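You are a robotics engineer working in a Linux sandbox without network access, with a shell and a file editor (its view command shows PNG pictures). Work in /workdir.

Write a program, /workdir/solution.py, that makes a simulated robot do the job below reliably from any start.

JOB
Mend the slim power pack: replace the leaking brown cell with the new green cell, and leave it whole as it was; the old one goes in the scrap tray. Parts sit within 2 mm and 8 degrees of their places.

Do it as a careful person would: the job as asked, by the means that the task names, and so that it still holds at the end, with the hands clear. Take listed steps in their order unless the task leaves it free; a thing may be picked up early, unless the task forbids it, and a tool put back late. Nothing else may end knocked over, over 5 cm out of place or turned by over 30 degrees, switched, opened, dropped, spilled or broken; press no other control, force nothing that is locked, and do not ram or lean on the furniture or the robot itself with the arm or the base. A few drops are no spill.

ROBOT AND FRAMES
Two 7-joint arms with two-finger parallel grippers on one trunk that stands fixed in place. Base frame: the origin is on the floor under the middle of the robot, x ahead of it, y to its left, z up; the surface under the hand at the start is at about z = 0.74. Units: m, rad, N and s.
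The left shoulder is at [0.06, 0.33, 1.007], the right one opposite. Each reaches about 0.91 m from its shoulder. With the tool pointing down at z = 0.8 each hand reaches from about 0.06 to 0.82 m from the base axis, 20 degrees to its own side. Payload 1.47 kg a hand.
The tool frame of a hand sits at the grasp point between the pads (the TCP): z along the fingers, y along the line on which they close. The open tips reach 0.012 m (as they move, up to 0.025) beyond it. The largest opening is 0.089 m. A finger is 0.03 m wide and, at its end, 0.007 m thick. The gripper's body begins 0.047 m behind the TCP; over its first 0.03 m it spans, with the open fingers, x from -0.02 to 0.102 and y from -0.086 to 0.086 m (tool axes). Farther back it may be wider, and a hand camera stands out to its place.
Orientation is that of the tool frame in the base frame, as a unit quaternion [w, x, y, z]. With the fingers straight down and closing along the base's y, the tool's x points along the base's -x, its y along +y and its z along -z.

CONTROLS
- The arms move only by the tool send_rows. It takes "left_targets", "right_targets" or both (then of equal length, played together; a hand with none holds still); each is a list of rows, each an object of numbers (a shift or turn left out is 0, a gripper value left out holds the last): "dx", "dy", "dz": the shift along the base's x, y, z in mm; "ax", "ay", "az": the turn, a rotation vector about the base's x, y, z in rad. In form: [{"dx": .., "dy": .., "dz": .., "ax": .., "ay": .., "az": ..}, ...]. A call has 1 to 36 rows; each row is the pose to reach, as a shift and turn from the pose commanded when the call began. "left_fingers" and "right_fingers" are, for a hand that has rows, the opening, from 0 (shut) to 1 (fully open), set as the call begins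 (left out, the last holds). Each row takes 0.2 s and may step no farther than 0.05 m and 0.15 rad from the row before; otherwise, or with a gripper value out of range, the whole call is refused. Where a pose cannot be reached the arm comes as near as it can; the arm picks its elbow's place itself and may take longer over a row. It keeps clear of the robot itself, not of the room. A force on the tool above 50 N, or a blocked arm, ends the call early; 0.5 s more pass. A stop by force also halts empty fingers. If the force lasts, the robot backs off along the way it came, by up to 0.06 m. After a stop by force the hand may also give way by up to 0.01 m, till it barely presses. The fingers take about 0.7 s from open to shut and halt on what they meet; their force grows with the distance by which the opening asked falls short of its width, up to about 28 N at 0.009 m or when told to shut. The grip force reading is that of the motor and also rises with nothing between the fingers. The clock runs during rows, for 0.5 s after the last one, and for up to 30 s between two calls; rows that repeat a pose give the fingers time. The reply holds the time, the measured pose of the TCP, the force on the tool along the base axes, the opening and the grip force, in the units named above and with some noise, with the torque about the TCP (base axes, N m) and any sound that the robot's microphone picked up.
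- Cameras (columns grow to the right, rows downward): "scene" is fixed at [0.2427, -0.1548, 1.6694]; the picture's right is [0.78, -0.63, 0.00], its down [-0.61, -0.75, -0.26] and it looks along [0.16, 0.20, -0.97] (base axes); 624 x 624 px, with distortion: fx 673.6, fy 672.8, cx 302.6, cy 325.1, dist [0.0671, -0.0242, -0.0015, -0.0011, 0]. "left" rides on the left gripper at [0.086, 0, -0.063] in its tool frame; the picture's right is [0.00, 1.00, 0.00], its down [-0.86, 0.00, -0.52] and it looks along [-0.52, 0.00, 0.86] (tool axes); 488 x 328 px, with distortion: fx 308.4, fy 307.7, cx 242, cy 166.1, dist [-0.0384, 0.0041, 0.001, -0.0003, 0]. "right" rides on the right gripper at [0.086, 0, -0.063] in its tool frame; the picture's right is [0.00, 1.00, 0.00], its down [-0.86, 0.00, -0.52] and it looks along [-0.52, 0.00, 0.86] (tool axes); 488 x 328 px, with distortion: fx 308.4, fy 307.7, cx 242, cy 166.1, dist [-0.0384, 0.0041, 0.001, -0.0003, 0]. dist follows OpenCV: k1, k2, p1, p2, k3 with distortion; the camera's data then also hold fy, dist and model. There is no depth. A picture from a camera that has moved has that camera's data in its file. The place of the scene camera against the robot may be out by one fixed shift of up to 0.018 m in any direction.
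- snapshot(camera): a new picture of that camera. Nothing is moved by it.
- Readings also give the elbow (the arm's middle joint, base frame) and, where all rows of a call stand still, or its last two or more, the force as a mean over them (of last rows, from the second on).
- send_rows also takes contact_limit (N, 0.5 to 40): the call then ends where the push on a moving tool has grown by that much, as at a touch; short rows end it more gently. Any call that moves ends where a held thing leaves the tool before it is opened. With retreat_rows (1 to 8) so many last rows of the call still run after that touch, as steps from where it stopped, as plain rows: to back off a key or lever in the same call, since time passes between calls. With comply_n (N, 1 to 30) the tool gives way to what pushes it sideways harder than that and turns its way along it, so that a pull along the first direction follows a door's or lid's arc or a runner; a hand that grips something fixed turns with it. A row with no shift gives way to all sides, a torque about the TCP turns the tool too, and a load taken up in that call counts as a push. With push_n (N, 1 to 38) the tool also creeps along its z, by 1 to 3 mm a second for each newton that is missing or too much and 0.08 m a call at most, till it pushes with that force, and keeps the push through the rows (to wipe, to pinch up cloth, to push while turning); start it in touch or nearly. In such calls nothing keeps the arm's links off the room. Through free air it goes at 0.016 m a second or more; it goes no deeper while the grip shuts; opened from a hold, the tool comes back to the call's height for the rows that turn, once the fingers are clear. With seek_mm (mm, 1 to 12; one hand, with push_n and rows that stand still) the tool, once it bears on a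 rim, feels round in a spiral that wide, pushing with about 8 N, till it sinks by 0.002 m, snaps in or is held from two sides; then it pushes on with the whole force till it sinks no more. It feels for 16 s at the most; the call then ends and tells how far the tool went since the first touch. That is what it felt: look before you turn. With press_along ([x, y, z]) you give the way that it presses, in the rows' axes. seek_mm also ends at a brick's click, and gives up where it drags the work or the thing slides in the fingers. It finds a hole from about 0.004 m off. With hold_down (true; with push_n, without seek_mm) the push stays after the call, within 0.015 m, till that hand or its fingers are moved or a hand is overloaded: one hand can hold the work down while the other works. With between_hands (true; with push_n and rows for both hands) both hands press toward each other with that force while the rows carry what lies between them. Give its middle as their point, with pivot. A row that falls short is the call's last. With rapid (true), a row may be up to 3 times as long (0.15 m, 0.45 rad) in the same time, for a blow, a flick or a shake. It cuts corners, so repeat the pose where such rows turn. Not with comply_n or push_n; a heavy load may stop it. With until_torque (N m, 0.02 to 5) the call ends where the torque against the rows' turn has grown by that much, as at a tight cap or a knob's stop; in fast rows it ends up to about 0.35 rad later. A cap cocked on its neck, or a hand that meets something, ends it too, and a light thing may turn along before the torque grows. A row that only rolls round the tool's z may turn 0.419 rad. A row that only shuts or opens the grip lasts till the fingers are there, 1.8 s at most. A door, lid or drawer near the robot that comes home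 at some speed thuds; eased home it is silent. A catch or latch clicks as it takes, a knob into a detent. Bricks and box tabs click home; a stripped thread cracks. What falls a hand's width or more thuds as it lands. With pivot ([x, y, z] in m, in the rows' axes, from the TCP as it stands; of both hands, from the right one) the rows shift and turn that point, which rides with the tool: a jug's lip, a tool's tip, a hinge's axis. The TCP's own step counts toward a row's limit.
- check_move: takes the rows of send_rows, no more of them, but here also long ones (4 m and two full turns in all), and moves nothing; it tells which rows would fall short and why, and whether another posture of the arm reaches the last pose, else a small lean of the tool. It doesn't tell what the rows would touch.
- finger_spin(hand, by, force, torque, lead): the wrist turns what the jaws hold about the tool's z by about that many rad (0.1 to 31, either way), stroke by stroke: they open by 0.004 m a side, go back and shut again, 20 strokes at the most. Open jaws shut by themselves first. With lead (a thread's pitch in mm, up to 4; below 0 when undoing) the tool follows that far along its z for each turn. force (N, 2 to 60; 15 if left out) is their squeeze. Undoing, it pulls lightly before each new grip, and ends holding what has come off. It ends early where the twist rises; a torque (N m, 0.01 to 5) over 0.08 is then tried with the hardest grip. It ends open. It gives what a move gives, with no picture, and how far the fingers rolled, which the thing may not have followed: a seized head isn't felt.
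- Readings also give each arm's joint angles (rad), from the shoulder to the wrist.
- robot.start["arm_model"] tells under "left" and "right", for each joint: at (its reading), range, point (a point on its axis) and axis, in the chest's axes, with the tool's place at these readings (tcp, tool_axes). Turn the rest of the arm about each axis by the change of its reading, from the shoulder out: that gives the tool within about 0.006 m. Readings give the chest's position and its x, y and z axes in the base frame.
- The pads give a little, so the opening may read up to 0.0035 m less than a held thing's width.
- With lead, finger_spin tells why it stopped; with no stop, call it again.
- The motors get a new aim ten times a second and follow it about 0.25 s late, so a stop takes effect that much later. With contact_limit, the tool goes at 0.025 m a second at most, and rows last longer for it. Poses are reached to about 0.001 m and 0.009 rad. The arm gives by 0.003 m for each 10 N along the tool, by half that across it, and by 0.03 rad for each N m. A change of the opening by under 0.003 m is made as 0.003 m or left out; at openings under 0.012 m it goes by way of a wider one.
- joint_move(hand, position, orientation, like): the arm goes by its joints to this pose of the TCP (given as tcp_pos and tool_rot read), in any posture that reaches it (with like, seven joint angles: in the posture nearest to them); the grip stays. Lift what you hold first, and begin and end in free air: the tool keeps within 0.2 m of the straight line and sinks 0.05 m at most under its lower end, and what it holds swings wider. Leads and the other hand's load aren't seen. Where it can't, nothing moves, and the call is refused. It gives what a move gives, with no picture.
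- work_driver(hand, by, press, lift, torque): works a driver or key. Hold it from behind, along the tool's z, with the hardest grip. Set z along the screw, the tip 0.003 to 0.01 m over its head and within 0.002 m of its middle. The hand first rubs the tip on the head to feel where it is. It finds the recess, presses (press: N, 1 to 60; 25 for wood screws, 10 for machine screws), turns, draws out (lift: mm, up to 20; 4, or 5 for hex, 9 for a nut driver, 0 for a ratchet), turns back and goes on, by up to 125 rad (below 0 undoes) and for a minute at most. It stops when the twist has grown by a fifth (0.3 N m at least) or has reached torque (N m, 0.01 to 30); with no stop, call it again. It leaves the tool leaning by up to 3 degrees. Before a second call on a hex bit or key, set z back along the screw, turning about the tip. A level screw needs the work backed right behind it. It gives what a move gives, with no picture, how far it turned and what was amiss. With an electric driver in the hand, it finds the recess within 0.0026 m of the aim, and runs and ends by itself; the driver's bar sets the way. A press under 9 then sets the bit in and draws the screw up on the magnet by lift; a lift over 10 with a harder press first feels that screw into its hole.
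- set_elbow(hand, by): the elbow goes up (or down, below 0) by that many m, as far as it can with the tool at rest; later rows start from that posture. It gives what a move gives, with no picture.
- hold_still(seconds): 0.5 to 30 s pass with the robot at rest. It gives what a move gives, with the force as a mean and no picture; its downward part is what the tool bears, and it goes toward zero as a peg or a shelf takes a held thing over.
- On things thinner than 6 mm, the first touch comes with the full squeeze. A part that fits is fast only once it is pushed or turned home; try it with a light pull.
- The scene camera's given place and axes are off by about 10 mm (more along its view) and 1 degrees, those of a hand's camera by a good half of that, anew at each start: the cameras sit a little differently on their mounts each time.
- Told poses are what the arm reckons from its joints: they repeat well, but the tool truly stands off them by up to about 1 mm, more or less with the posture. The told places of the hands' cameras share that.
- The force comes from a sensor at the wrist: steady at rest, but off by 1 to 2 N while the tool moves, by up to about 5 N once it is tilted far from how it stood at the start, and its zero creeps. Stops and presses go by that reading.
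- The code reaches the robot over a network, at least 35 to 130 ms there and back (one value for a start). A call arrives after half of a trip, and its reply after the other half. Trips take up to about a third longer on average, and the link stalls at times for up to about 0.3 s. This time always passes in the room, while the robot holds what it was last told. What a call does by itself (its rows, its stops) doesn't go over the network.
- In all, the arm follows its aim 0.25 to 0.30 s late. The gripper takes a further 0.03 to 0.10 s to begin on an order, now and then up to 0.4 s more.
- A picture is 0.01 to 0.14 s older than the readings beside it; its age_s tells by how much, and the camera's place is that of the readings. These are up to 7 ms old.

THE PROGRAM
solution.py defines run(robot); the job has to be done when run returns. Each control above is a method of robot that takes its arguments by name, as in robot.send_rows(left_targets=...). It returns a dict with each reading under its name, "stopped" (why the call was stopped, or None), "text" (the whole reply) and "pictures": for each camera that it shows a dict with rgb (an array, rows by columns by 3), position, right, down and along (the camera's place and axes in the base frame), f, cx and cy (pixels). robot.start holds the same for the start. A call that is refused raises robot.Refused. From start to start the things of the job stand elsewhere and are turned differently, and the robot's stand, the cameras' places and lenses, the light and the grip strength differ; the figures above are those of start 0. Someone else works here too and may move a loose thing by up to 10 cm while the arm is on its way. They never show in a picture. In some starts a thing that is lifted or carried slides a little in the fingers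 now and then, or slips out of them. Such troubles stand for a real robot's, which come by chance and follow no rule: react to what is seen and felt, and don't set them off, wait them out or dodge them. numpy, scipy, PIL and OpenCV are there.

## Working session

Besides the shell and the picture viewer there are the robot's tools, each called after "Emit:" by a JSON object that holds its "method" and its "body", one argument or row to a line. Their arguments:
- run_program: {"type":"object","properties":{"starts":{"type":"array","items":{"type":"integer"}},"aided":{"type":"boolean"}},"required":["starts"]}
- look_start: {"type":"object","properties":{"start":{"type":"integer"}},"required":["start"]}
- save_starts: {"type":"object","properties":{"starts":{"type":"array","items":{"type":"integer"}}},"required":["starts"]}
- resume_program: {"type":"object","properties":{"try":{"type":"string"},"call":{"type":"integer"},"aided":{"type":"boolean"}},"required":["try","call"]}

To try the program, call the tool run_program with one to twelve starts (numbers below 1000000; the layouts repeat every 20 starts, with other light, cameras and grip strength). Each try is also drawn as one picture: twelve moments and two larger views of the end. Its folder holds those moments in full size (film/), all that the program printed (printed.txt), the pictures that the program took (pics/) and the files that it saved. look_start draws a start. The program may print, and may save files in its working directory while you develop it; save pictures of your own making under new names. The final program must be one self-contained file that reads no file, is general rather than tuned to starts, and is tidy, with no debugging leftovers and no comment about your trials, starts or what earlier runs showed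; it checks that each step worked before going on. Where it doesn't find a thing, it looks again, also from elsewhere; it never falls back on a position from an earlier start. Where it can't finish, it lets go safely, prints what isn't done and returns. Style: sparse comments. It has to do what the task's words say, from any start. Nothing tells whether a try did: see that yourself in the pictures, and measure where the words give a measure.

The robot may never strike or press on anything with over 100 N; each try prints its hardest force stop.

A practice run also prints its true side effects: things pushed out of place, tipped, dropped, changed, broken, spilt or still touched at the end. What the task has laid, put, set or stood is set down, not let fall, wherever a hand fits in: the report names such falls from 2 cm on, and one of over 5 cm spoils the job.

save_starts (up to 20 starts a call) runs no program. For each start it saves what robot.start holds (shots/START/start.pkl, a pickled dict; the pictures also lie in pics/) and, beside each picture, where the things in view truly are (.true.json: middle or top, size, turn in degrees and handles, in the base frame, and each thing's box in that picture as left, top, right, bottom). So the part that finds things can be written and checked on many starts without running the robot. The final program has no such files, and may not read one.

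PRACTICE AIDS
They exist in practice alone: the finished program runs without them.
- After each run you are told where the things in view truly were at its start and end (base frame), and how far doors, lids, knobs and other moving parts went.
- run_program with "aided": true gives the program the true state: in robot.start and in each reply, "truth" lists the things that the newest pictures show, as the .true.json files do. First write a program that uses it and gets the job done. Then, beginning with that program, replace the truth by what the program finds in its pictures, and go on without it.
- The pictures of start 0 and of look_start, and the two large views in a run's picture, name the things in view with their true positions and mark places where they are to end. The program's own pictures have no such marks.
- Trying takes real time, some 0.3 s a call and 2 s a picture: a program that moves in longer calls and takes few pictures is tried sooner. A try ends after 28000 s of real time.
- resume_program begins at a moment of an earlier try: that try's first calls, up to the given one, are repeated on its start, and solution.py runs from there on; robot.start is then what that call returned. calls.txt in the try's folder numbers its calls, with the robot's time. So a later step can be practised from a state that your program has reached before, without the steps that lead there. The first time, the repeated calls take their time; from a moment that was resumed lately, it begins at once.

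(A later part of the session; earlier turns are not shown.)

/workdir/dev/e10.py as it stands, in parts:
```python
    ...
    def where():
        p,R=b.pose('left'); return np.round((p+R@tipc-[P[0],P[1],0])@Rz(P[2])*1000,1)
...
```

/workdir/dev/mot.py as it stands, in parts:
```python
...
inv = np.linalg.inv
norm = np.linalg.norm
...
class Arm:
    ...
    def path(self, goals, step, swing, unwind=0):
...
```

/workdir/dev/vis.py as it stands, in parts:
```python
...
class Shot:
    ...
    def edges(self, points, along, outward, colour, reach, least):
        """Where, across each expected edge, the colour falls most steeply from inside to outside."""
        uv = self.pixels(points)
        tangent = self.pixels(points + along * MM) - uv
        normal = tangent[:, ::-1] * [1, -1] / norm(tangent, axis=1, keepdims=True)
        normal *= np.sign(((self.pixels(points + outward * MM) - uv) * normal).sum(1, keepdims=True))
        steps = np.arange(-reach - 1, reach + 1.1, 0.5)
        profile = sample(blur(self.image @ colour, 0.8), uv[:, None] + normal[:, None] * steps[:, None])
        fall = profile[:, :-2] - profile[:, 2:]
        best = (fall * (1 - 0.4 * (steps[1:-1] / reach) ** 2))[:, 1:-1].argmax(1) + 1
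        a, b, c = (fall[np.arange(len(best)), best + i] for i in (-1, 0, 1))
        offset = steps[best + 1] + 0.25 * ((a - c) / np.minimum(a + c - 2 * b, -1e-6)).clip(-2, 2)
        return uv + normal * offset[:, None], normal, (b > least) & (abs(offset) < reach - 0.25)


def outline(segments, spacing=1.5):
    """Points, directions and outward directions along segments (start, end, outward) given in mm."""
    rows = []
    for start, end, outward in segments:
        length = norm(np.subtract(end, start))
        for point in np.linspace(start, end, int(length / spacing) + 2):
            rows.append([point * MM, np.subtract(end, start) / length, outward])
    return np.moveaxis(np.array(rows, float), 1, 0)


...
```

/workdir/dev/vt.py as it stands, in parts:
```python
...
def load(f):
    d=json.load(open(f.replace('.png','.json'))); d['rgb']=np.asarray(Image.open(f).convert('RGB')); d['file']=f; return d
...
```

```bash
cd /workdir; cat > dev/p1.py <<'E'
"""Replace the power pack's leaking cell. The left hand does the work; the right one holds the pack."""
import pickle, time  #DBG
import cv2
import numpy as np
from numpy.linalg import inv, norm
from scipy.optimize import least_squares
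from scipy.spatial.transform import Rotation

MM = 0.001
DEG = np.pi / 180
LOG = []  #DBG
def note(*a): LOG.append(' '.join(str(np.round(x, 1).tolist()) if isinstance(x, (np.ndarray, float, np.floating)) else str(x) for x in a))  #DBG
def six(T): return np.r_[T[:3, 3] / MM, rotvec(T) / DEG]  #DBG


class Trouble(Exception):
    """A step that did not work."""


# Poses are 4 x 4 matrices.

def shift(x=0.0, y=0.0, z=0.0):
    T = np.eye(4)
    T[:3, 3] = x, y, z
    return T


def turn(x=0.0, y=0.0, z=0.0):
    T = np.eye(4)
    T[:3, :3] = Rotation.from_rotvec([x, y, z]).as_matrix()
    return T


def flat(x, y, z, yaw):
    return shift(x, y, z) @ turn(z=yaw)


def nudge(v):
    return shift(*v[:3]) @ turn(*v[3:6])


def at_height(T, z):
    return shift(z=z - T[2, 3]) @ T


def apply(T, points):
    return np.asarray(points, float) @ T[:3, :3].T + T[:3, 3]


def rotvec(T):
    return Rotation.from_matrix(T[:3, :3]).as_rotvec()


def yaw_of(T):
    return np.arctan2(-T[0, 1], T[1, 1])


def wrap(angle):
    return (angle + np.pi) % (2 * np.pi) - np.pi


def near(A, B, distance, angle):
    return norm(A[:3, 3] - B[:3, 3]) < distance and norm(rotvec(inv(A) @ B)) < angle


def tip_reach(gap):
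    """How far the finger tips stand beyond the TCP at this opening."""
    return np.sqrt(0.055 ** 2 - (gap / 2 - 0.0085) ** 2) - 0.0296


def leaning(angle):
    """Fingers down, camera toward +x, the hand leaning back toward -x."""
    return turn(y=-angle) @ turn(x=np.pi)


def slant(gap):
    """The working pose, given for the pads' low corner: it clears the pack's posts and the camera looks straight down."""
    return leaning(30 * DEG) @ shift(0.0138, 0, 0.0006 - tip_reach(gap))


TABLE = 0.740
OPEN = 0.089
LENS = shift(0.0863, 0, -0.0632) @ turn(y=-31.13 * DEG) @ turn(z=np.pi / 2)

# The pack's frame lies on the table under its middle, with x toward the white head.
PACK_TOP = 27 * MM
MARKS = np.array([[31, -12.6, 27], [31, 12.6, 27]] + [[51.1, y, 27] for y in (-9, -3, 3, 9)]) * MM

# Weights of red, green and blue.
DARK = np.float32([-1, -1, -1]) / 3
GREEN = np.float32([-0.7, 1, -0.3])
WARM = np.float32([0.7, 0, -0.7])
YELLOW = np.float32([0.3, 0.5, -0.8])


def blur(image, sigma):
    return cv2.GaussianBlur(image, (0, 0), sigma)


def sample(image, uv, outside=cv2.BORDER_REPLICATE):
    uv = np.float32(uv)
    grid = uv if uv.ndim == 3 else uv[None]
    values = cv2.remap(image, grid[..., 0], grid[..., 1], cv2.INTER_LINEAR, borderMode=outside)
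    return values if uv.ndim == 3 else values[0]


def mesh(xs, ys, z):
    x, y = np.meshgrid(xs, ys)
    return np.stack([x, y, np.full_like(x, z, float)], -1)


class Shot:
    """A picture of the working hand's camera, scaled so that the bare table reads 1 in each colour."""

    def __init__(self, picture, tool, gap, lens):
        self.tool, self.gap = tool, gap
        self.focal = np.array([picture["f"], picture["fy"]])
        self.centre = np.array([picture["cx"], picture["cy"]])
        self.dist = np.array(picture["dist"], float)
        rgb = np.float32(picture["rgb"]) + 1
        grey = rgb.mean(2)
        lit = grey > 0.6 * np.median(grey)
        self.image = np.float32(rgb / np.median(rgb[lit] / grey[lit, None], 0) / np.median(grey[lit]))
        self.mount(lens)

    def mount(self, lens):
        self.eye = self.tool @ lens
        self.frame = np.pad(np.ones(np.subtract(self.image.shape[:2], 4), np.float32), 2)
        self.clear = self.frame.copy()
        section = ((-0.5, 0), (8, 0), (13, -14), (18, -50), (-0.5, -50))
        for side in (-1, 1):
            finger = [[x, side * (self.gap / 2 + y * MM), tip_reach(self.gap) + z * MM]
                      for x in (-0.0155, 0.017) for y, z in section]
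            corners = np.int32(self.pixels(apply(self.tool, finger)).round())
            cv2.fillConvexPoly(self.clear, cv2.convexHull(corners), 0)

    def pixels(self, points, eye=None):
        eye = self.eye if eye is None else eye
        p = (points - eye[:3, 3]) @ eye[:3, :3]
        x, y = np.moveaxis((p[..., :2] / np.maximum(p[..., 2:], MM)).clip(-2, 2), -1, 0)
        k1, k2, p1, p2, k3 = self.dist
        r = x * x + y * y
        g = 1 + r * (k1 + r * (k2 + r * k3))
        return self.centre + self.focal * np.stack([x * g + 2 * p1 * x * y + p2 * (r + 2 * x * x),
                                                    y * g + p1 * (r + 2 * y * y) + 2 * p2 * x * y], -1)

    def points(self, uv, z):
        xy = cv2.undistortPoints((np.reshape(uv, (-1, 1, 2)) - self.centre) / self.focal, np.eye(3), self.dist)[:, 0]
        rays = np.c_[xy, np.ones(len(xy))] @ self.eye[:3, :3].T
        return self.eye[:3, 3] + rays * (z - self.eye[2, 3]) / np.minimum(rays[:, 2:], -0.3)

    def scale(self, z):
        """Pixels to the millimetre at this height."""
        return self.focal[0] * MM / (self.eye[2, 3] - z)

    def colours(self, points):
        return sample(self.image, self.pixels(points))

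    def sees(self, points):
        uv = self.pixels(points)
        between = abs(apply(inv(self.tool), points)[..., 1]) < self.gap / 2 + 0.6 * MM
        clear, frame = (sample(mask, uv, cv2.BORDER_CONSTANT) for mask in (self.clear, self.frame))
        return np.where(between, frame, clear) > 0.99

    def edges(self, pose, lines, colour, reach, least):
        """Where, across each expected edge, the colour falls most steeply from inside to outside."""
        uv, ahead, out = (self.pixels(apply(pose, lines[0] + step * MM)) for step in (0, lines[1], lines[2]))
        normal = (ahead - uv)[:, ::-1] * [1, -1] / np.maximum(norm(ahead - uv, axis=1, keepdims=True), 1e-9)
        normal *= np.sign(((out - uv) * normal).sum(1, keepdims=True))
        steps = np.arange(-reach - 1, reach + 1.1, 0.5)
        profile = sample(blur(self.image @ colour, 0.8), uv[:, None] + normal[:, None] * steps[:, None])
        fall = profile[:, :-2] - profile[:, 2:]
        best = (fall * (1 - 0.4 * (steps[1:-1] / reach) ** 2))[:, 1:-1].argmax(1) + 1
        a, b, c = (fall[np.arange(len(best)), best + i] for i in (-1, 0, 1))
        offset = steps[best + 1] + 0.25 * ((a - c) / np.minimum(a + c - 2 * b, -1e-6)).clip(-2, 2)
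        return uv + normal * offset[:, None], normal, (b > least) & (abs(offset) < reach - 0.25)


def outline(segments, spacing=1.5):
    """Points, directions and outward directions along segments (start, end, outward) given in mm."""
    rows = []
    for start, end, outward in segments:
        length = norm(np.subtract(end, start))
        for point in np.linspace(start, end, int(length / spacing) + 2):
            rows.append([point * MM, np.subtract(end, start) / length, outward])
    return np.moveaxis(np.array(rows, float), 1, 0)


def box_sides(eye, x, y, height, corner):
    """A box's outline as seen from the eye: the foot of each side that shows, else its top edge."""
    segments = []
    for s in (-1, 1):
        z = -height if s * eye[0] > x + 3 else 0
        segments.append(((s * x, corner - y, z), (s * x, y - corner, z), (s, 0, 0)))
        z = -height if s * eye[1] > y + 3 else 0
        segments.append(((corner - x, s * y, z), (x - corner, s * y, z), (0, s, 0)))
    return segments


def cell_sides(eye, start, end):
    across = np.array([0, eye[2], -eye[1]]) / np.hypot(eye[1], eye[2])
    return [(s * 8 * across + [start, 0, 0], s * 8 * across + [end, 0, 0], s * across) for s in (-1, 1)]


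def cell_ring(eye, x, outward):
    angles = np.arctan2(eye[1], eye[2]) + np.array([-0.75, -0.25, 0.25, 0.75])
    ring = [(x, 8 * np.sin(a), 8 * np.cos(a)) for a in angles]
    return [(a, b, (outward, 0, 0)) for a, b in zip(ring, ring[1:])]


# A shape gives, for an eye in the thing's own frame (mm), its outlines with their colours and least contrasts.

def cover_shape(eye):
    return [(outline(box_sides(eye, 43, 27, 18, 3), 2.5), DARK, 0.018)]


def tray_shape(eye):
    return [(outline(box_sides(eye, 55, 40, 30, 8), 3), YELLOW, 0.04)]


def clamp_shape(eye):
    segments = []
    for s in (-1, 1):
        segments.append(((-7.5, 20 * s, -0.5), (7.5, 20 * s, -0.5), (0, s, 0)))
        segments.append(((21 * s, -3, -2), (21 * s, 3, -2), (s, 0, 0)))
        for t in (-1, 1):
            segments.append(((11 * s, 6.5 * t, -0.5), (11 * s, 16.5 * t, -0.5), (s, 0, 0)))
            segments.append(((13 * s, 4.3 * t, -2), (18 * s, 4.3 * t, -2), (0, t, 0)))
    return [(outline(segments, 1.2), WARM, 0.04)]


def new_cell_shape(eye):
    return [(outline(cell_sides(eye, -30, 16) + cell_ring(eye, -32, -1) + cell_ring(eye, 18.5, 1)), GREEN, 0.025),
            (outline(cell_sides(eye, 21, 29) + cell_ring(eye, 31.5, 1)), WARM, 0.04)]


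def old_cell_shape(eye):
    return [(outline(cell_sides(eye, -30, 29) + cell_ring(eye, -32, -1) + cell_ring(eye, 31.5, 1)), WARM, 0.015)]


FINGER = np.array([[(16.2, 47.8, 9.75), (16.2, 50.4, 9.75), (1, 0, 1)],
                   [(13.2, 44.4, 10.8), (-9.8, 44.4, 10.8), (0, -1, 1)],
                   [(-14.2, 44.4, 5.7), (-14.2, 44.4, -8.3), (-1, -1, 0)],
                   [(16.2, 51.3, 8.2), (16.2, 51.3, -0.3), (1, 1, 0)]])
OPEN_FINGERS = outline(np.r_[FINGER, FINGER * [1, -1, 1]], 1.6)


def solve(errors, start):
    return least_squares(errors, start, x_scale=MM, loss="soft_l1", f_scale=0.5, max_nfev=30).x


def fit(shot, shape, pose, spread, reaches=(8, 4, 2.5)):
    """Pull a shape onto the picture's edges. spread: how far it may stray (mm, degrees). Gives the pose and the share that fits."""
    spread = np.multiply(spread, [MM] * 3 + [DEG] * 3)
    v = np.zeros(6)
    for reach in reaches:
        now = pose @ nudge(v)
        groups = [(lines[0], *shot.edges(now, lines, colour, reach, least))
                  for lines, colour, least in shape(apply(inv(now), shot.eye[:3, 3]) / MM)]
        points, uv, normal, found = map(np.concatenate, zip(*groups))
        visible = shot.sees(apply(now, points))
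        found &= visible

        def errors(v):
            miss = ((shot.pixels(apply(pose @ nudge(v), points)) - uv) * normal).sum(1)
            return np.r_[miss[found], 1.5 * v / spread]

        v = solve(errors, v)
    return pose @ nudge(v), (abs(errors(v)[:-6]) < 1.2).sum() / max(visible.sum(), 0.55 * len(points))


def candidates(shot, shape, z, allowed, count=4):
    """The likeliest flat poses of a shape anywhere in the picture."""
    pitch = 2 * MM
    h, w = shot.image.shape[:2]
    seen = shot.points([[0, 0], [w, 0], [0, h], [w, h]], z)
    grid = mesh(*(np.arange(seen[:, i].min() - 0.02, seen[:, i].max() + 0.02, pitch) for i in (0, 1)), z)
    uv = shot.pixels(grid)
    view = sample(blur(shot.image, max(0.6, shot.scale(z))), uv)
    valid = cv2.erode(sample(shot.clear, uv, cv2.BORDER_CONSTANT), np.ones((3, 3)))
    groups = []
    for lines, colour, least in shape(np.array([0, 0, 1000.0])):
        slope = np.stack(np.gradient(view @ colour)[::-1], -1) * valid[..., None]
        slope /= norm(slope, axis=2, keepdims=True) + 1.5 * least
        groups.append((lines, blur(slope, 0.9)))
    total = sum(len(lines[0]) for lines, _ in groups)
    radius = int(max(norm(lines[0], axis=1).max() for lines, _ in groups) / pitch) + 1
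    yaws = np.arange(0, 360, 5) * DEG
    scores = np.zeros((len(yaws), *valid.shape), np.float32)
    for score, yaw in zip(scores, yaws):
        for lines, slope in groups:
            u, v = (apply(turn(z=yaw), lines[0])[:, :2] / pitch + radius).round().astype(int).T
            kernel = np.zeros((2 * radius + 1, 2 * radius + 1, 2), np.float32)
            np.add.at(kernel, (v, u), -apply(turn(z=yaw), lines[2])[:, :2] / total)
            for i in (0, 1):
                score += cv2.filter2D(slope[..., i], -1, kernel[..., i], borderType=cv2.BORDER_CONSTANT)
    best = scores.max(0) * allowed(grid)
    poses = []
    while len(poses) < count and best.max() > 0.15:
        v, u = np.unravel_index(best.argmax(), best.shape)
        poses.append(flat(*grid[v, u], yaws[scores[:, v, u].argmax()]))
        cv2.circle(best, (int(u), int(v)), 6, 0, -1)
    return poses


def spot(shot, point, colour, radius):
    """The centre, in pixels, of a small coloured mark on white near the point."""
    uv = shot.pixels(point)
    offsets = np.moveaxis(np.mgrid[-1.3:1.31:0.1, -1.3:1.31:0.1], 0, -1)
    far = norm(offsets, axis=2)
    offsets *= max(2.2, radius * shot.scale(point[2]))
    for _ in range(5):
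        patch = sample(shot.image, uv + offsets)
        white = np.median(patch[(far > 1) & (far < 1.3)], 0)
        ink = (patch / white - 1) @ np.float32(colour) * (far < 1)
        if ink.max() < 0.08 or white.min() < 0.7:
            return None
        ink = np.maximum(ink - 0.25 * ink.max(), 0)
        uv = uv + np.tensordot(ink, offsets) / ink.sum()
    return uv if sample(shot.clear, [uv], cv2.BORDER_CONSTANT)[0] > 0.99 else None


def marks_seen(shot, pack):
    """Which of the head's two crosses and four lamps show, and where."""
    looks = [((0.5, -1, -0.3), 3.6)] * 2 + [((-1, -0.3, 0.5), 2.4)] * 4
    found = [spot(shot, point, *look) for point, look in zip(apply(pack, MARKS), looks)]
    index = np.flatnonzero([uv is not None for uv in found])
    return index, np.reshape([found[i] for i in index], (-1, 2))


def fit_pack(shot, pack):
    for count, tolerance in ((2, 6 * MM), (6, 1.5 * MM)):
        index, uv = marks_seen(shot, pack)
        if list(index[:2]) != [0, 1]:
            return None
        seen, marks = shot.points(uv[:count], pack[2, 3] + PACK_TOP), MARKS[index[:count]]
        good = norm(seen - apply(pack, marks), axis=1) < tolerance
        if not good[:2].all():
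            return None
        seen, marks = seen[good] @ [1, 1j, 0], marks[good] @ [1, 1j, 0]
        yaw = np.angle(np.vdot(marks - marks.mean(), seen - seen.mean()))
        origin = seen.mean() - marks.mean() * np.exp(1j * yaw)
        pack = flat(origin.real, origin.imag, pack[2, 3], yaw)
    return pack


def find_pack(shot, table, allowed):
    """The pack's pose, from two red crosses on a head that is whiter than all round it."""
    r, g, b = np.moveaxis(shot.image, 2, 0)
    scale = shot.scale(table + PACK_TOP)
    red = (r - (g + b) / 2) / (blur(g, 2 * scale) + 0.1)
    red = blur(red, 1.2 * scale) - blur(red, 3 * scale)
    v, u = np.nonzero((red == cv2.dilate(red, np.ones((7, 7)))) & (red > 0.025) & (blur(b, 3 * scale) > 0.65))
    order = np.argsort(-red[v, u])[:40]
    if len(order) < 2:
        return None
    places = shot.points(np.c_[u, v][order], table + PACK_TOP)
    places = places[allowed(places)]
    head = np.array([[x, y, 27] for x in (38, 45) for y in (-21, -7, 7, 21)]) * MM
    around = np.array([[x, s * y, 27] for x, y in ((44, 39), (15, 12.5), (0, 12.5)) for s in (-1, 1)]) * MM
    best, pack = 0.1, None
    for a in places:
        for b in places[abs(norm(places - a, axis=1) - 0.0252) < 0.003]:
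            pose = flat(*(a + b)[:2] / 2, table, np.arctan2(a[0] - b[0], b[1] - a[1])) @ shift(-MARKS[0, 0])
            white = np.sort(shot.colours(apply(pose, head)).min(1))[1]
            score = 1 - np.sort(shot.colours(apply(pose, around)).min(1))[-2] / white
            fitted = fit_pack(shot, pose) if white > 0.8 and score > best else None
            if fitted is not None and len(marks_seen(shot, fitted)[0]) > 3:
                best, pack = score, fitted
    return pack


def finger_edges(shots, lens, reach):
    """The open fingers' edges, from those pictures that have bare table behind them."""
    seen = []
    for shot in shots:
        shot.mount(lens)
        uv, normal, found = shot.edges(shot.tool, OPEN_FINGERS, DARK, reach, 0.07)
        behind = sample(shot.image, uv + 3 * normal).mean(1)
        found &= (behind > 0.6) & (behind < 1.25) & (sample(shot.frame, uv, cv2.BORDER_CONSTANT) > 0.99)
        seen.append(np.where(found[:, None], uv, np.nan))
    found = np.isfinite(seen)[..., 0].any(0)
    return OPEN_FINGERS[0][found], np.nanmedian(np.array(seen)[:, found], 0), normal[found]


def calibrate(shots, views=(), pack=np.eye(4)):
    """The camera's true place on the hand, from the open fingers and from views (shot, indices, pixels) of the pack's marks."""
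    pixels = shots[0].pixels
    backdrop = blur(np.max([shot.image.mean(2) for shot in shots], 0).clip(0, 0.9), 1)
    offsets = np.moveaxis(np.mgrid[-14:15, -14:15, -26:27:2], 0, -1).reshape(-1, 1, 3) * MM
    outside, inside = (sample(backdrop, pixels(OPEN_FINGERS[0] + s * OPEN_FINGERS[2] - offsets @ LENS[:3, :3].T, LENS))
                       for s in (MM, -MM))
    v = np.r_[offsets[(outside - inside).mean(1).argmax(), 0], np.zeros(7)]
    spread = np.array([6, 6, 8, 10, 10, 10, 50, 50, 0.7, 200]) * MM
    for reach in (6, 3, 3):
        points, uv, normal = finger_edges(shots, LENS @ nudge(v), reach)

        def errors(v):
            lens, moved = LENS @ nudge(v), pack @ flat(*v[6:])
            marks = [(pixels(apply(moved, MARKS[i]), shot.tool @ lens) - seen).ravel() for shot, i, seen in views]
            return np.concatenate([0.3 * v / spread, 2 * ((pixels(points, lens) - uv) * normal).sum(1), *marks])

        v = solve(errors, v)
    miss = np.sqrt(np.mean(errors(v)[10:] ** 2)) if len(points) > 25 else np.inf
    note('calib', v / MM, 'miss x100', miss * 100, len(points), len(views))  #DBG
    return LENS @ nudge(v), pack @ flat(*v[6:]), miss


class Bench:
    """A map of the bare table, and the leaflet that stands at its far side."""
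    PITCH = 2 * MM

    def __init__(self, shots, table):
        self.grid = mesh(np.arange(0.1, 0.85, self.PITCH), np.arange(-0.5, 0.56, self.PITCH), table)
        self.seen, self.free = np.any([self.read(shot) for shot in shots], 0)
        self.leaflet = self.find_leaflet()

    def read(self, shot):
        uv = shot.pixels(self.grid)
        view = np.log(sample(blur(shot.image, 1.1 * shot.scale(self.grid[0, 0, 2])), uv))
        seen = cv2.erode(sample(shot.clear, uv, cv2.BORDER_CONSTANT), np.ones((5, 5))) > 0.99
        grey = view.mean(2)
        plain = seen & (np.hypot(*np.gradient(grey)) < 0.035) & (np.ptp(view, axis=2) < 0.25) & (grey > -0.7)
        count, labels, stats, _ = cv2.connectedComponentsWithStats(cv2.erode(np.uint8(plain), np.ones((3, 3))))
        wide = [i for i in range(1, count) if stats[i, 4] > 2000 and abs(np.median(grey[labels == i])) < 0.22]
        return seen, cv2.dilate(np.uint8(np.isin(labels, wide)), np.ones((3, 3))) > 0

    def update(self, shot):
        seen, free = self.read(shot)
        self.free[seen] = free[seen]

    def cells(self, points):
        return (points[..., :2] - self.grid[0, 0, :2]) / self.PITCH

    def find_leaflet(self):
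        """The middle of the leaflet's foot: a long straight border of the bare table. Its x points into the leaflet."""
        free = np.float32(self.free)
        taken = np.float32(self.seen & ~self.free)
        best, pose = 0.2, flat(0.74, 0, self.grid[0, 0, 2], 0)
        for yaw in np.arange(-30, 31) * DEG:
            strip = apply(flat(0.62, 0, self.grid[0, 0, 2], yaw), mesh(np.arange(-0.2, 0.2, 0.002), np.arange(-0.45, 0.45, 0.005), 0))
            before, beyond = (sample(m, self.cells(strip), cv2.BORDER_CONSTANT) for m in (free, taken))
            border = before[:, :-6] * beyond[:, 3:-3] * beyond[:, 6:]
            score = cv2.blur(border, (3, 84), borderType=cv2.BORDER_CONSTANT)
            v, u = np.unravel_index(score.argmax(), score.shape)
            if score[v, u] > best:
                best, pose = score[v, u], flat(*strip[v, u + 4], yaw)
        note('leaflet', pose[:2, 3] / MM, yaw_of(pose) / DEG, best * 100)  #DBG
        return pose

    def open_table(self, points):
        x, y, _ = np.moveaxis(apply(inv(self.leaflet), points), -1, 0)
        return ((x < 0) | (abs(y) > 0.24)) & (abs(points[..., 1]) < 0.47) & (points[..., 0] < 0.8)

    def is_free(self, pose, half):
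        patch = apply(pose, mesh(*(np.linspace(-h, h, int(h / 0.0015)) for h in half), 0))
        return self.open_table(patch).all() and sample(np.float32(self.free), self.cells(patch), cv2.BORDER_CONSTANT).min() > 0.4

    def mark(self, pose, half, free):
        x, y, _ = np.moveaxis(apply(inv(pose), self.grid), -1, 0)
        self.free[(abs(x) < half[0]) & (abs(y) < half[1])] = free

    def clearance(self, tools, gap):
        """The least distance of the hand from the leaflet over these poses."""
        wide = 0.03 + gap / 2
        balls = np.array([[0, s * y, z, r] for s in (-1, 1) for y, z, r in ((gap / 2, 0.008, 0.022), (wide, -0.05, 0.025))]
                         + [[0.094, 0, -0.079, 0.023], [0.005, 0, -0.09, 0.052]]
                         + [[0, 0, z, 0.05] for z in (-0.15, -0.2, -0.25, -0.29)])
        x, y, z = np.concatenate([apply(inv(self.leaflet) @ T, balls[:, :3]) for T in tools]).T
        face = z * np.sin(28 * DEG) - x * np.cos(28 * DEG)
        return (np.max([face, abs(y) - 0.23, z - 0.27], 0) - np.tile(balls[:, 3], len(tools))).min()
E
cat > dev/t1.py <<'E'
exec(open('dev/p1.py').read())
import glob,json,sys
from PIL import Image
ims=[]
def tru(r,name):
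    t=[t for t in r['truth'] if t['name']==name]
    return flat(*t[0]['centre'],t[0]['yaw']*DEG) if t else None
for f in sorted(glob.glob('runs/01[34]_*/data.pkl')):
    D=pickle.load(open(f,'rb'));t0=time.time();LOG.clear()
    A=[Shot(x['pic'],x['tool'],x['gap'],LENS) for x in D[:9]]
    lens,_,miss=calibrate(A[:4])
    for s in A: s.mount(lens)
    B=Bench(A[:4],TABLE);T=[t for t in(tru(x,'leaflet') for x in D) if t is not None]
    o=f[5:16]+' leaf '+(str(six(inv(B.leaflet)@T[0]@turn(z=np.pi/2)@shift(-.0965))[[0,1,5]].round()) if T else '')+LOG[-1][-5:]
    o+=' pack '+''.join('-' if find_pack(s,TABLE,B.open_table) is None else 'P' for s in A)
    for name,shape,z,dz in(('green cell',new_cell_shape,.008,0),('scrap tray',tray_shape,.03,.015)):
        o+=' | '
        for s,x in zip(A[:4],D):
            c=[fit(s,shape,p,(5,5,.5,.3,.3,6)) for p in candidates(s,shape,TABLE+z,B.open_table)];c.sort(key=lambda c:-c[1]);T=[t for t in(tru(x,name) for x in D) if t is not None][0]
            if c: e=six(inv(T)@c[0][0]);o+=' %.2f(%.0f,%.0f,%.0f)'%(c[0][1],e[0],e[1],e[5])
    print(o,'%.1fs'%(time.time()-t0))
    im=np.dstack([B.free*200,B.seen*100,B.open_table(B.grid)*100]).astype('uint8');ims.append(im.transpose(1,0,2)[::-1,::-1])
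Image.fromarray(np.vstack([np.hstack(ims[i:i+4]) for i in range(0,12,4)])).resize((1590,844)).save('/tmp/m.png')
E
python dev/t1.py
```

```text
013_start0/ leaf [ 1. -2. -0.]75781 pack ---PPPPPP |  1.00(-1,1,-0) 1.00(-1,0,-0) 0.40(-347,166,173) 0.42(-518,187,172) |  0.62(221,433,-3) 1.00(-2,-4,179) 1.00(-0,-0,-1) 0.23(0,2,-0) 7.2s
013_start12 leaf [-0.  0. -0.]75781 pack -P--PPPPP |  0.25(-129,-254,-26) 1.00(0,2,0) 1.00(-0,1,-0) 0.13(255,-123,-112) |  0.50(106,-203,-61) 0.41(83,-231,-61) 1.00(-2,-0,0) 0.92(-1,-1,-1) 6.8s
013_start15 leaf [33. 81. -0.]21094 pack --P-PPPPP |  1.00(1,-52,-10) 0.30(-174,-322,-126) 0.16(-92,-507,144) |  0.43(-394,-51,174) 0.60(-371,20,-98) 0.95(55,-46,173) 0.78(50,-22,172) 10.0s
013_start8/ leaf [ 3. -3. -0.]75781 pack -PP-PPPPP |  0.89(2,-3,2) 0.89(1,-2,2) 0.15(354,27,100) |  0.38(-454,-24,-162) 0.40(-457,-29,-162) 0.96(4,-1,180) 1.00(1,-1,-180) 6.2s
014_start21 leaf [ 3.  1. -0.]24219 pack --PPPPPPP |  0.35(373,-243,-67) 1.00(0,0,0) 1.00(0,0,0) 0.41(13,462,112) |  0.43(-434,15,180) 0.43(-446,14,180) 0.55(-13,15,-90) 1.00(0,-0,-180) 7.7s
014_start22 leaf [  2. 138.  -0.]21094 pack --P-PPPPP |  0.32(330,190,-95) 0.30(320,267,129) 0.99(0,0,0) 1.00(-0,-0,-0) |  0.31(-442,-27,180) 0.40(-447,-27,-180) 0.50(-379,-260,-180) 0.71(1,1,180) 7.6s
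014_start23 leaf [ 1. -4. -0.]24219 pack --P-PPPPP |  0.27(-405,24,22) 1.00(0,0,-0) 1.00(0,1,-0) 0.05(259,-224,-124) |  0.54(-127,278,128) 0.43(-134,287,128) 1.00(1,-1,180) 1.00(-1,1,180) 6.7s
014_start24 leaf [-85.  67.  -7.] 61.5 pack ----PP-PP |  0.28(-107,-255,3) 0.82(-37,62,-8) 0.89(-44,43,-1) 0.18(-214,268,97) |  0.44(-380,30,-178) 0.53(-395,21,-178) 0.51(78,66,-176) 0.71(45,44,-179) 10.7s
014_start25 leaf [-1. -2. -0.]78906 pack --P-PPPPP |  1.00(-0,4,-1) 1.00(-2,4,-1) 0.08(195,375,144) 0.40(165,640,90) |  0.53(20,146,114) 1.00(1,-5,180) 0.71(3,-3,180) 0.00(-26,-385,115) 8.3s
014_start26 leaf [ 2. -1. -0.] 84.5 pack --P-PPPPP |  1.00(-0,1,-0) 1.00(-0,-0,-0) 0.12(-195,336,-156) |  0.38(-452,-16,180) 0.53(-447,-16,180) 0.96(2,-0,180) 1.00(0,-1,180) 7.4s
014_start27 leaf [ 2. -3. -0.]75781 pack -P--PPPPP |  1.00(0,-1,1) 0.77(-0,-1,0) |  0.41(-228,207,153) 0.95(2,-6,180) 1.00(-1,-1,-180) 6.7s
014_start29 leaf [-0. -5.  1.] 25.5 pack --PPPPPPP |  0.25(-534,-120,21) 0.99(4,1,0) 0.13(162,-194,132) 0.08(-26,-455,-169) |  0.40(-433,18,-180) 0.80(-444,18,-180) 0.93(11,7,-179) 0.71(2,4,180) 7.0s
```

View /tmp/m.png

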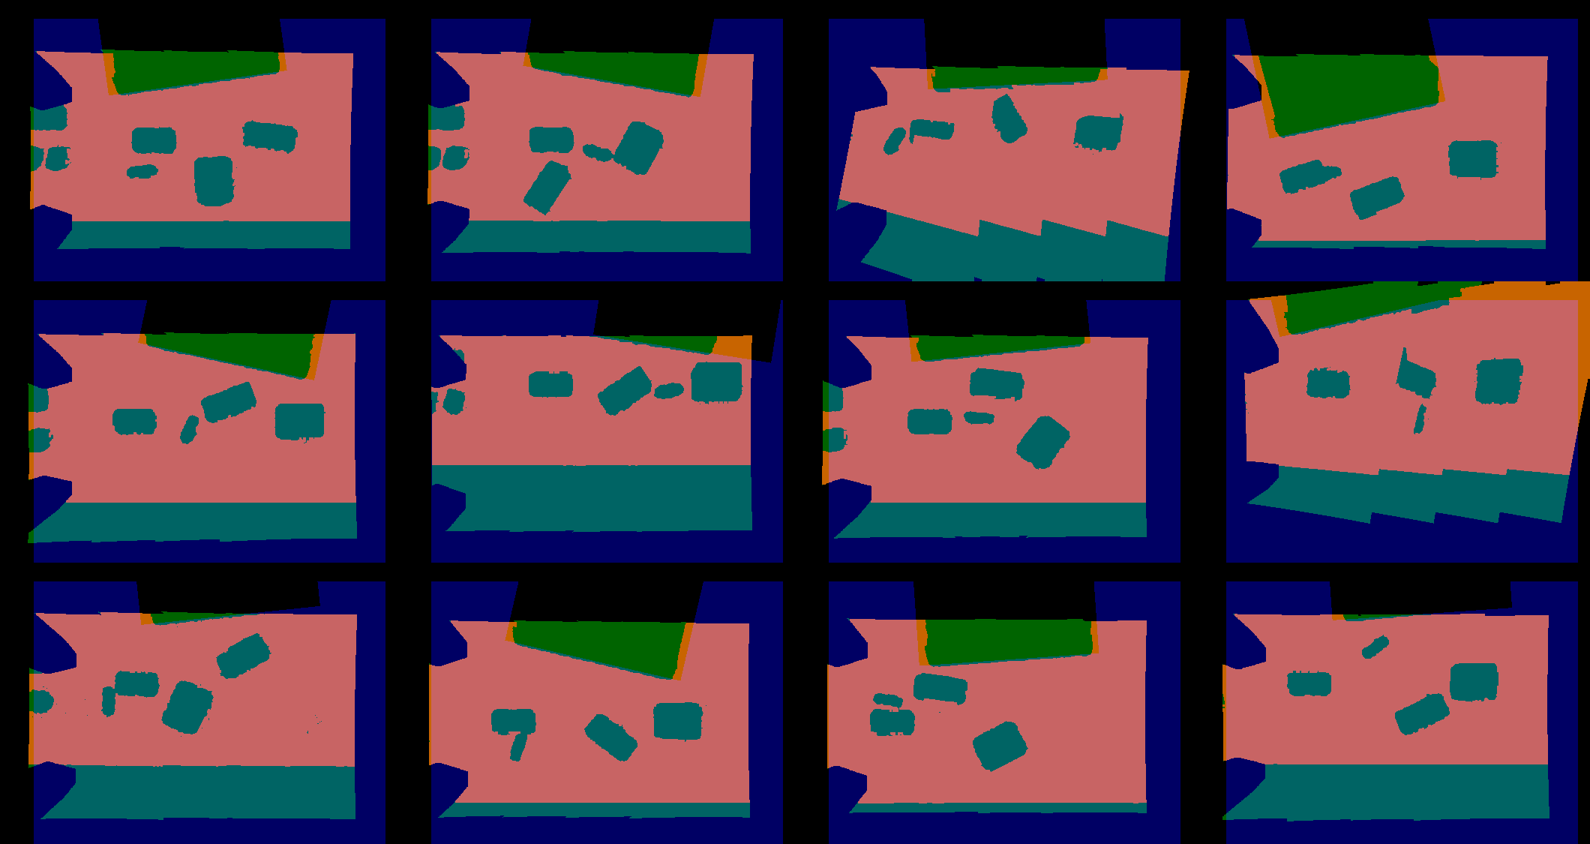

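```bash
cd /workdir; python - <<'E'
s=open('dev/p1.py').read()
def rep(a,b):
    global s
    assert s.count(a)==1,(a,s.count(a)); s=s.replace(a,b)
rep('''def solve(errors, start):
    return least_squares(errors, start, x_scale=MM, loss="soft_l1", f_scale=0.5, max_nfev=30).x
''','''def solve(misses, start, spread, slack):
    """Least squares that discounts misses well over slack pixels and keeps each unknown within about its spread."""
    def errors(v):
        miss = misses(v)
        return np.r_[miss / (1 + (miss / slack) ** 2) ** 0.33, v / spread]

    return least_squares(errors, start, x_scale=MM, max_nfev=30).x
''')
rep('''        def errors(v):
            miss = ((shot.pixels(apply(pose @ nudge(v), points)) - uv) * normal).sum(1)
            return np.r_[miss[found], 1.5 * v / spread]

        v = solve(errors, v)
    return pose @ nudge(v), (abs(errors(v)[:-6]) < 1.2).sum()''','''        def misses(v):
            return ((shot.pixels(apply(pose @ nudge(v), points)) - uv) * normal).sum(1)[found]

        v = solve(misses, v, spread, reach / 5)
    return pose @ nudge(v), (abs(misses(v)) < 1.2).sum()''')
rep('''        behind = sample(shot.image, uv + 3 * normal).mean(1)
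        found &= (behind > 0.6) & (behind < 1.25) & (sample(shot.frame, uv, cv2.BORDER_CONSTANT) > 0.99)
''','''        behind = sample(shot.image, uv + 3 * normal)
        found &= (behind.min(1) > 0.6) & (np.ptp(behind, axis=1) < 0.2) & (sample(shot.frame, uv, cv2.BORDER_CONSTANT) > 0.99)
''')
rep("that have bare table behind them","that have something plain and light behind them")
rep('''        def errors(v):
            lens, moved''','''        def misses(v):
            lens, moved''')
rep('''            return np.concatenate([0.3 * v / spread, 2 * ((pixels(points, lens) - uv) * normal).sum(1), *marks])

        v = solve(errors, v)
    miss = np.sqrt(np.mean(errors(v)[10:] ** 2)) if len(points) > 25 else np.inf
''','''            return np.concatenate([2 * ((pixels(points, lens) - uv) * normal).sum(1), *marks])

        v = solve(misses, v, 3 * spread, reach / 4)
    both = min((points[:, 1] > 0).sum(), (points[:, 1] < 0).sum()) > 9
    miss = np.percentile(abs(misses(v)), 85) if both else np.inf
''')
rep("backdrop = blur(np.max([shot.image.mean(2) for shot in shots], 0).clip(0, 0.9), 1)","backdrop = blur(np.max([shot.image.min(2) for shot in shots], 0).clip(0, 0.9), 1)")
rep("border = before[:, :-6] * beyond[:, 3:-3] * beyond[:, 6:]","border = before[:, :-6] * beyond[:, 3:-3] * beyond[:, 6:] - 0.2 * before[:, 6:]")
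rep("best, pose = 0.2, flat(0.74","best, pose = 0.15, flat(0.75")
open('dev/p1.py','w').write(s)
s=open('dev/t1.py').read()
rep("lens,_,miss=calibrate(A[:4])","import os;from PIL import Image;fn=os.path.dirname(f)+'/pics/000_left';p0=json.load(open(fn+'.json'));p0['rgb']=np.array(Image.open(fn+'.png').convert('RGB'));lens,_,miss=calibrate(A[:4]+[Shot(p0,A[0].tool,OPEN,LENS)]);print(LOG[-1])")
rep("for name,shape,z,dz in(('green cell',new_cell_shape,.008,0),('scrap tray',tray_shape,.03,.015)):","for name,shape,z,dz in():")
open('dev/t1.py','w').write(s)
E
python dev/t1.py
```

```text
calib [-4.9, 1.8, 5.9, -1.8, -9.1, 7.1, 0.0, 0.0, 0.0, 0.0] miss x100 56.6 62 0
013_start0/ leaf [ 1. -2. -0.]58789 pack ---PPPPPP 1.2s
calib [-1.9, 0.4, 1.6, 0.3, -0.4, 8.5, 0.0, 0.0, 0.0, 0.0] miss x100 47.2 61 0
013_start12 leaf [ 2.  0. -0.]75781 pack -P--PPPPP 1.0s
calib [-0.4, -5.7, 4.1, -2.2, 9.4, -13.1, 0.0, 0.0, 0.0, 0.0] miss x100 66.0 53 0
013_start15 leaf [ 5. -4. -0.]41211 pack -PP-PPPPP 1.0s
calib [-6.2, 0.1, 13.3, 14.6, -1.4, 11.2, 0.0, 0.0, 0.0, 0.0] miss x100 34.5 52 0
013_start8/ leaf [ 3. -3. -0.]75781 pack -PP-PPPPP 0.9s
calib [4.4, -2.3, -10.1, -5.4, 0.3, -7.0, 0.0, 0.0, 0.0, 0.0] miss x100 33.5 68 0
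014_start21 leaf [ 3.  1. -0.] 82.5 pack --PPPPPPP 1.0s
calib [-2.0, -2.1, 8.1, 6.5, -6.0, -5.0, 0.0, 0.0, 0.0, 0.0] miss x100 44.1 54 0
014_start22 leaf [ 2.  3. -0.]78906 pack --P-PPPPP 1.2s
calib [2.4, 5.2, -1.1, -3.2, 1.5, 7.7, 0.0, 0.0, 0.0, 0.0] miss x100 56.0 72 0
014_start23 leaf [ 1. -4. -0.]58789 pack --P-PPPPP 0.9s
calib [-2.4, -4.5, -2.4, 3.9, 3.0, 9.9, 0.0, 0.0, 0.0, 0.0] miss x100 39.9 59 0
014_start24 leaf [ 3. -1. -0.]24219 pack -PP-PPPPP 1.1s
calib [-3.8, 1.8, -4.9, -9.0, 5.9, -2.6, 0.0, 0.0, 0.0, 0.0] miss x100 45.7 70 0
014_start25 leaf [  3. -12.  -0.]78906 pack --P-PPPPP 1.0s
calib [1.6, 0.2, 8.0, -2.0, 9.2, 1.9, 0.0, 0.0, 0.0, 0.0] miss x100 54.5 58 0
014_start26 leaf [ 2. -1. -0.]24219 pack --P-PPPPP 1.0s
calib [-0.9, 2.8, 11.4, 5.2, -1.7, 0.6, 0.0, 0.0, 0.0, 0.0] miss x100 34.9 58 0
014_start27 leaf [ 2. -3. -0.]75781 pack -P--PPPPP 1.0s
calib [1.7, -0.7, -6.4, -2.7, 6.4, -10.9, 0.0, 0.0, 0.0, 0.0] miss x100 49.3 67 0
014_start29 leaf [  2. -11.  -0.] 25.0 pack --PPPPPPP 1.1s
```

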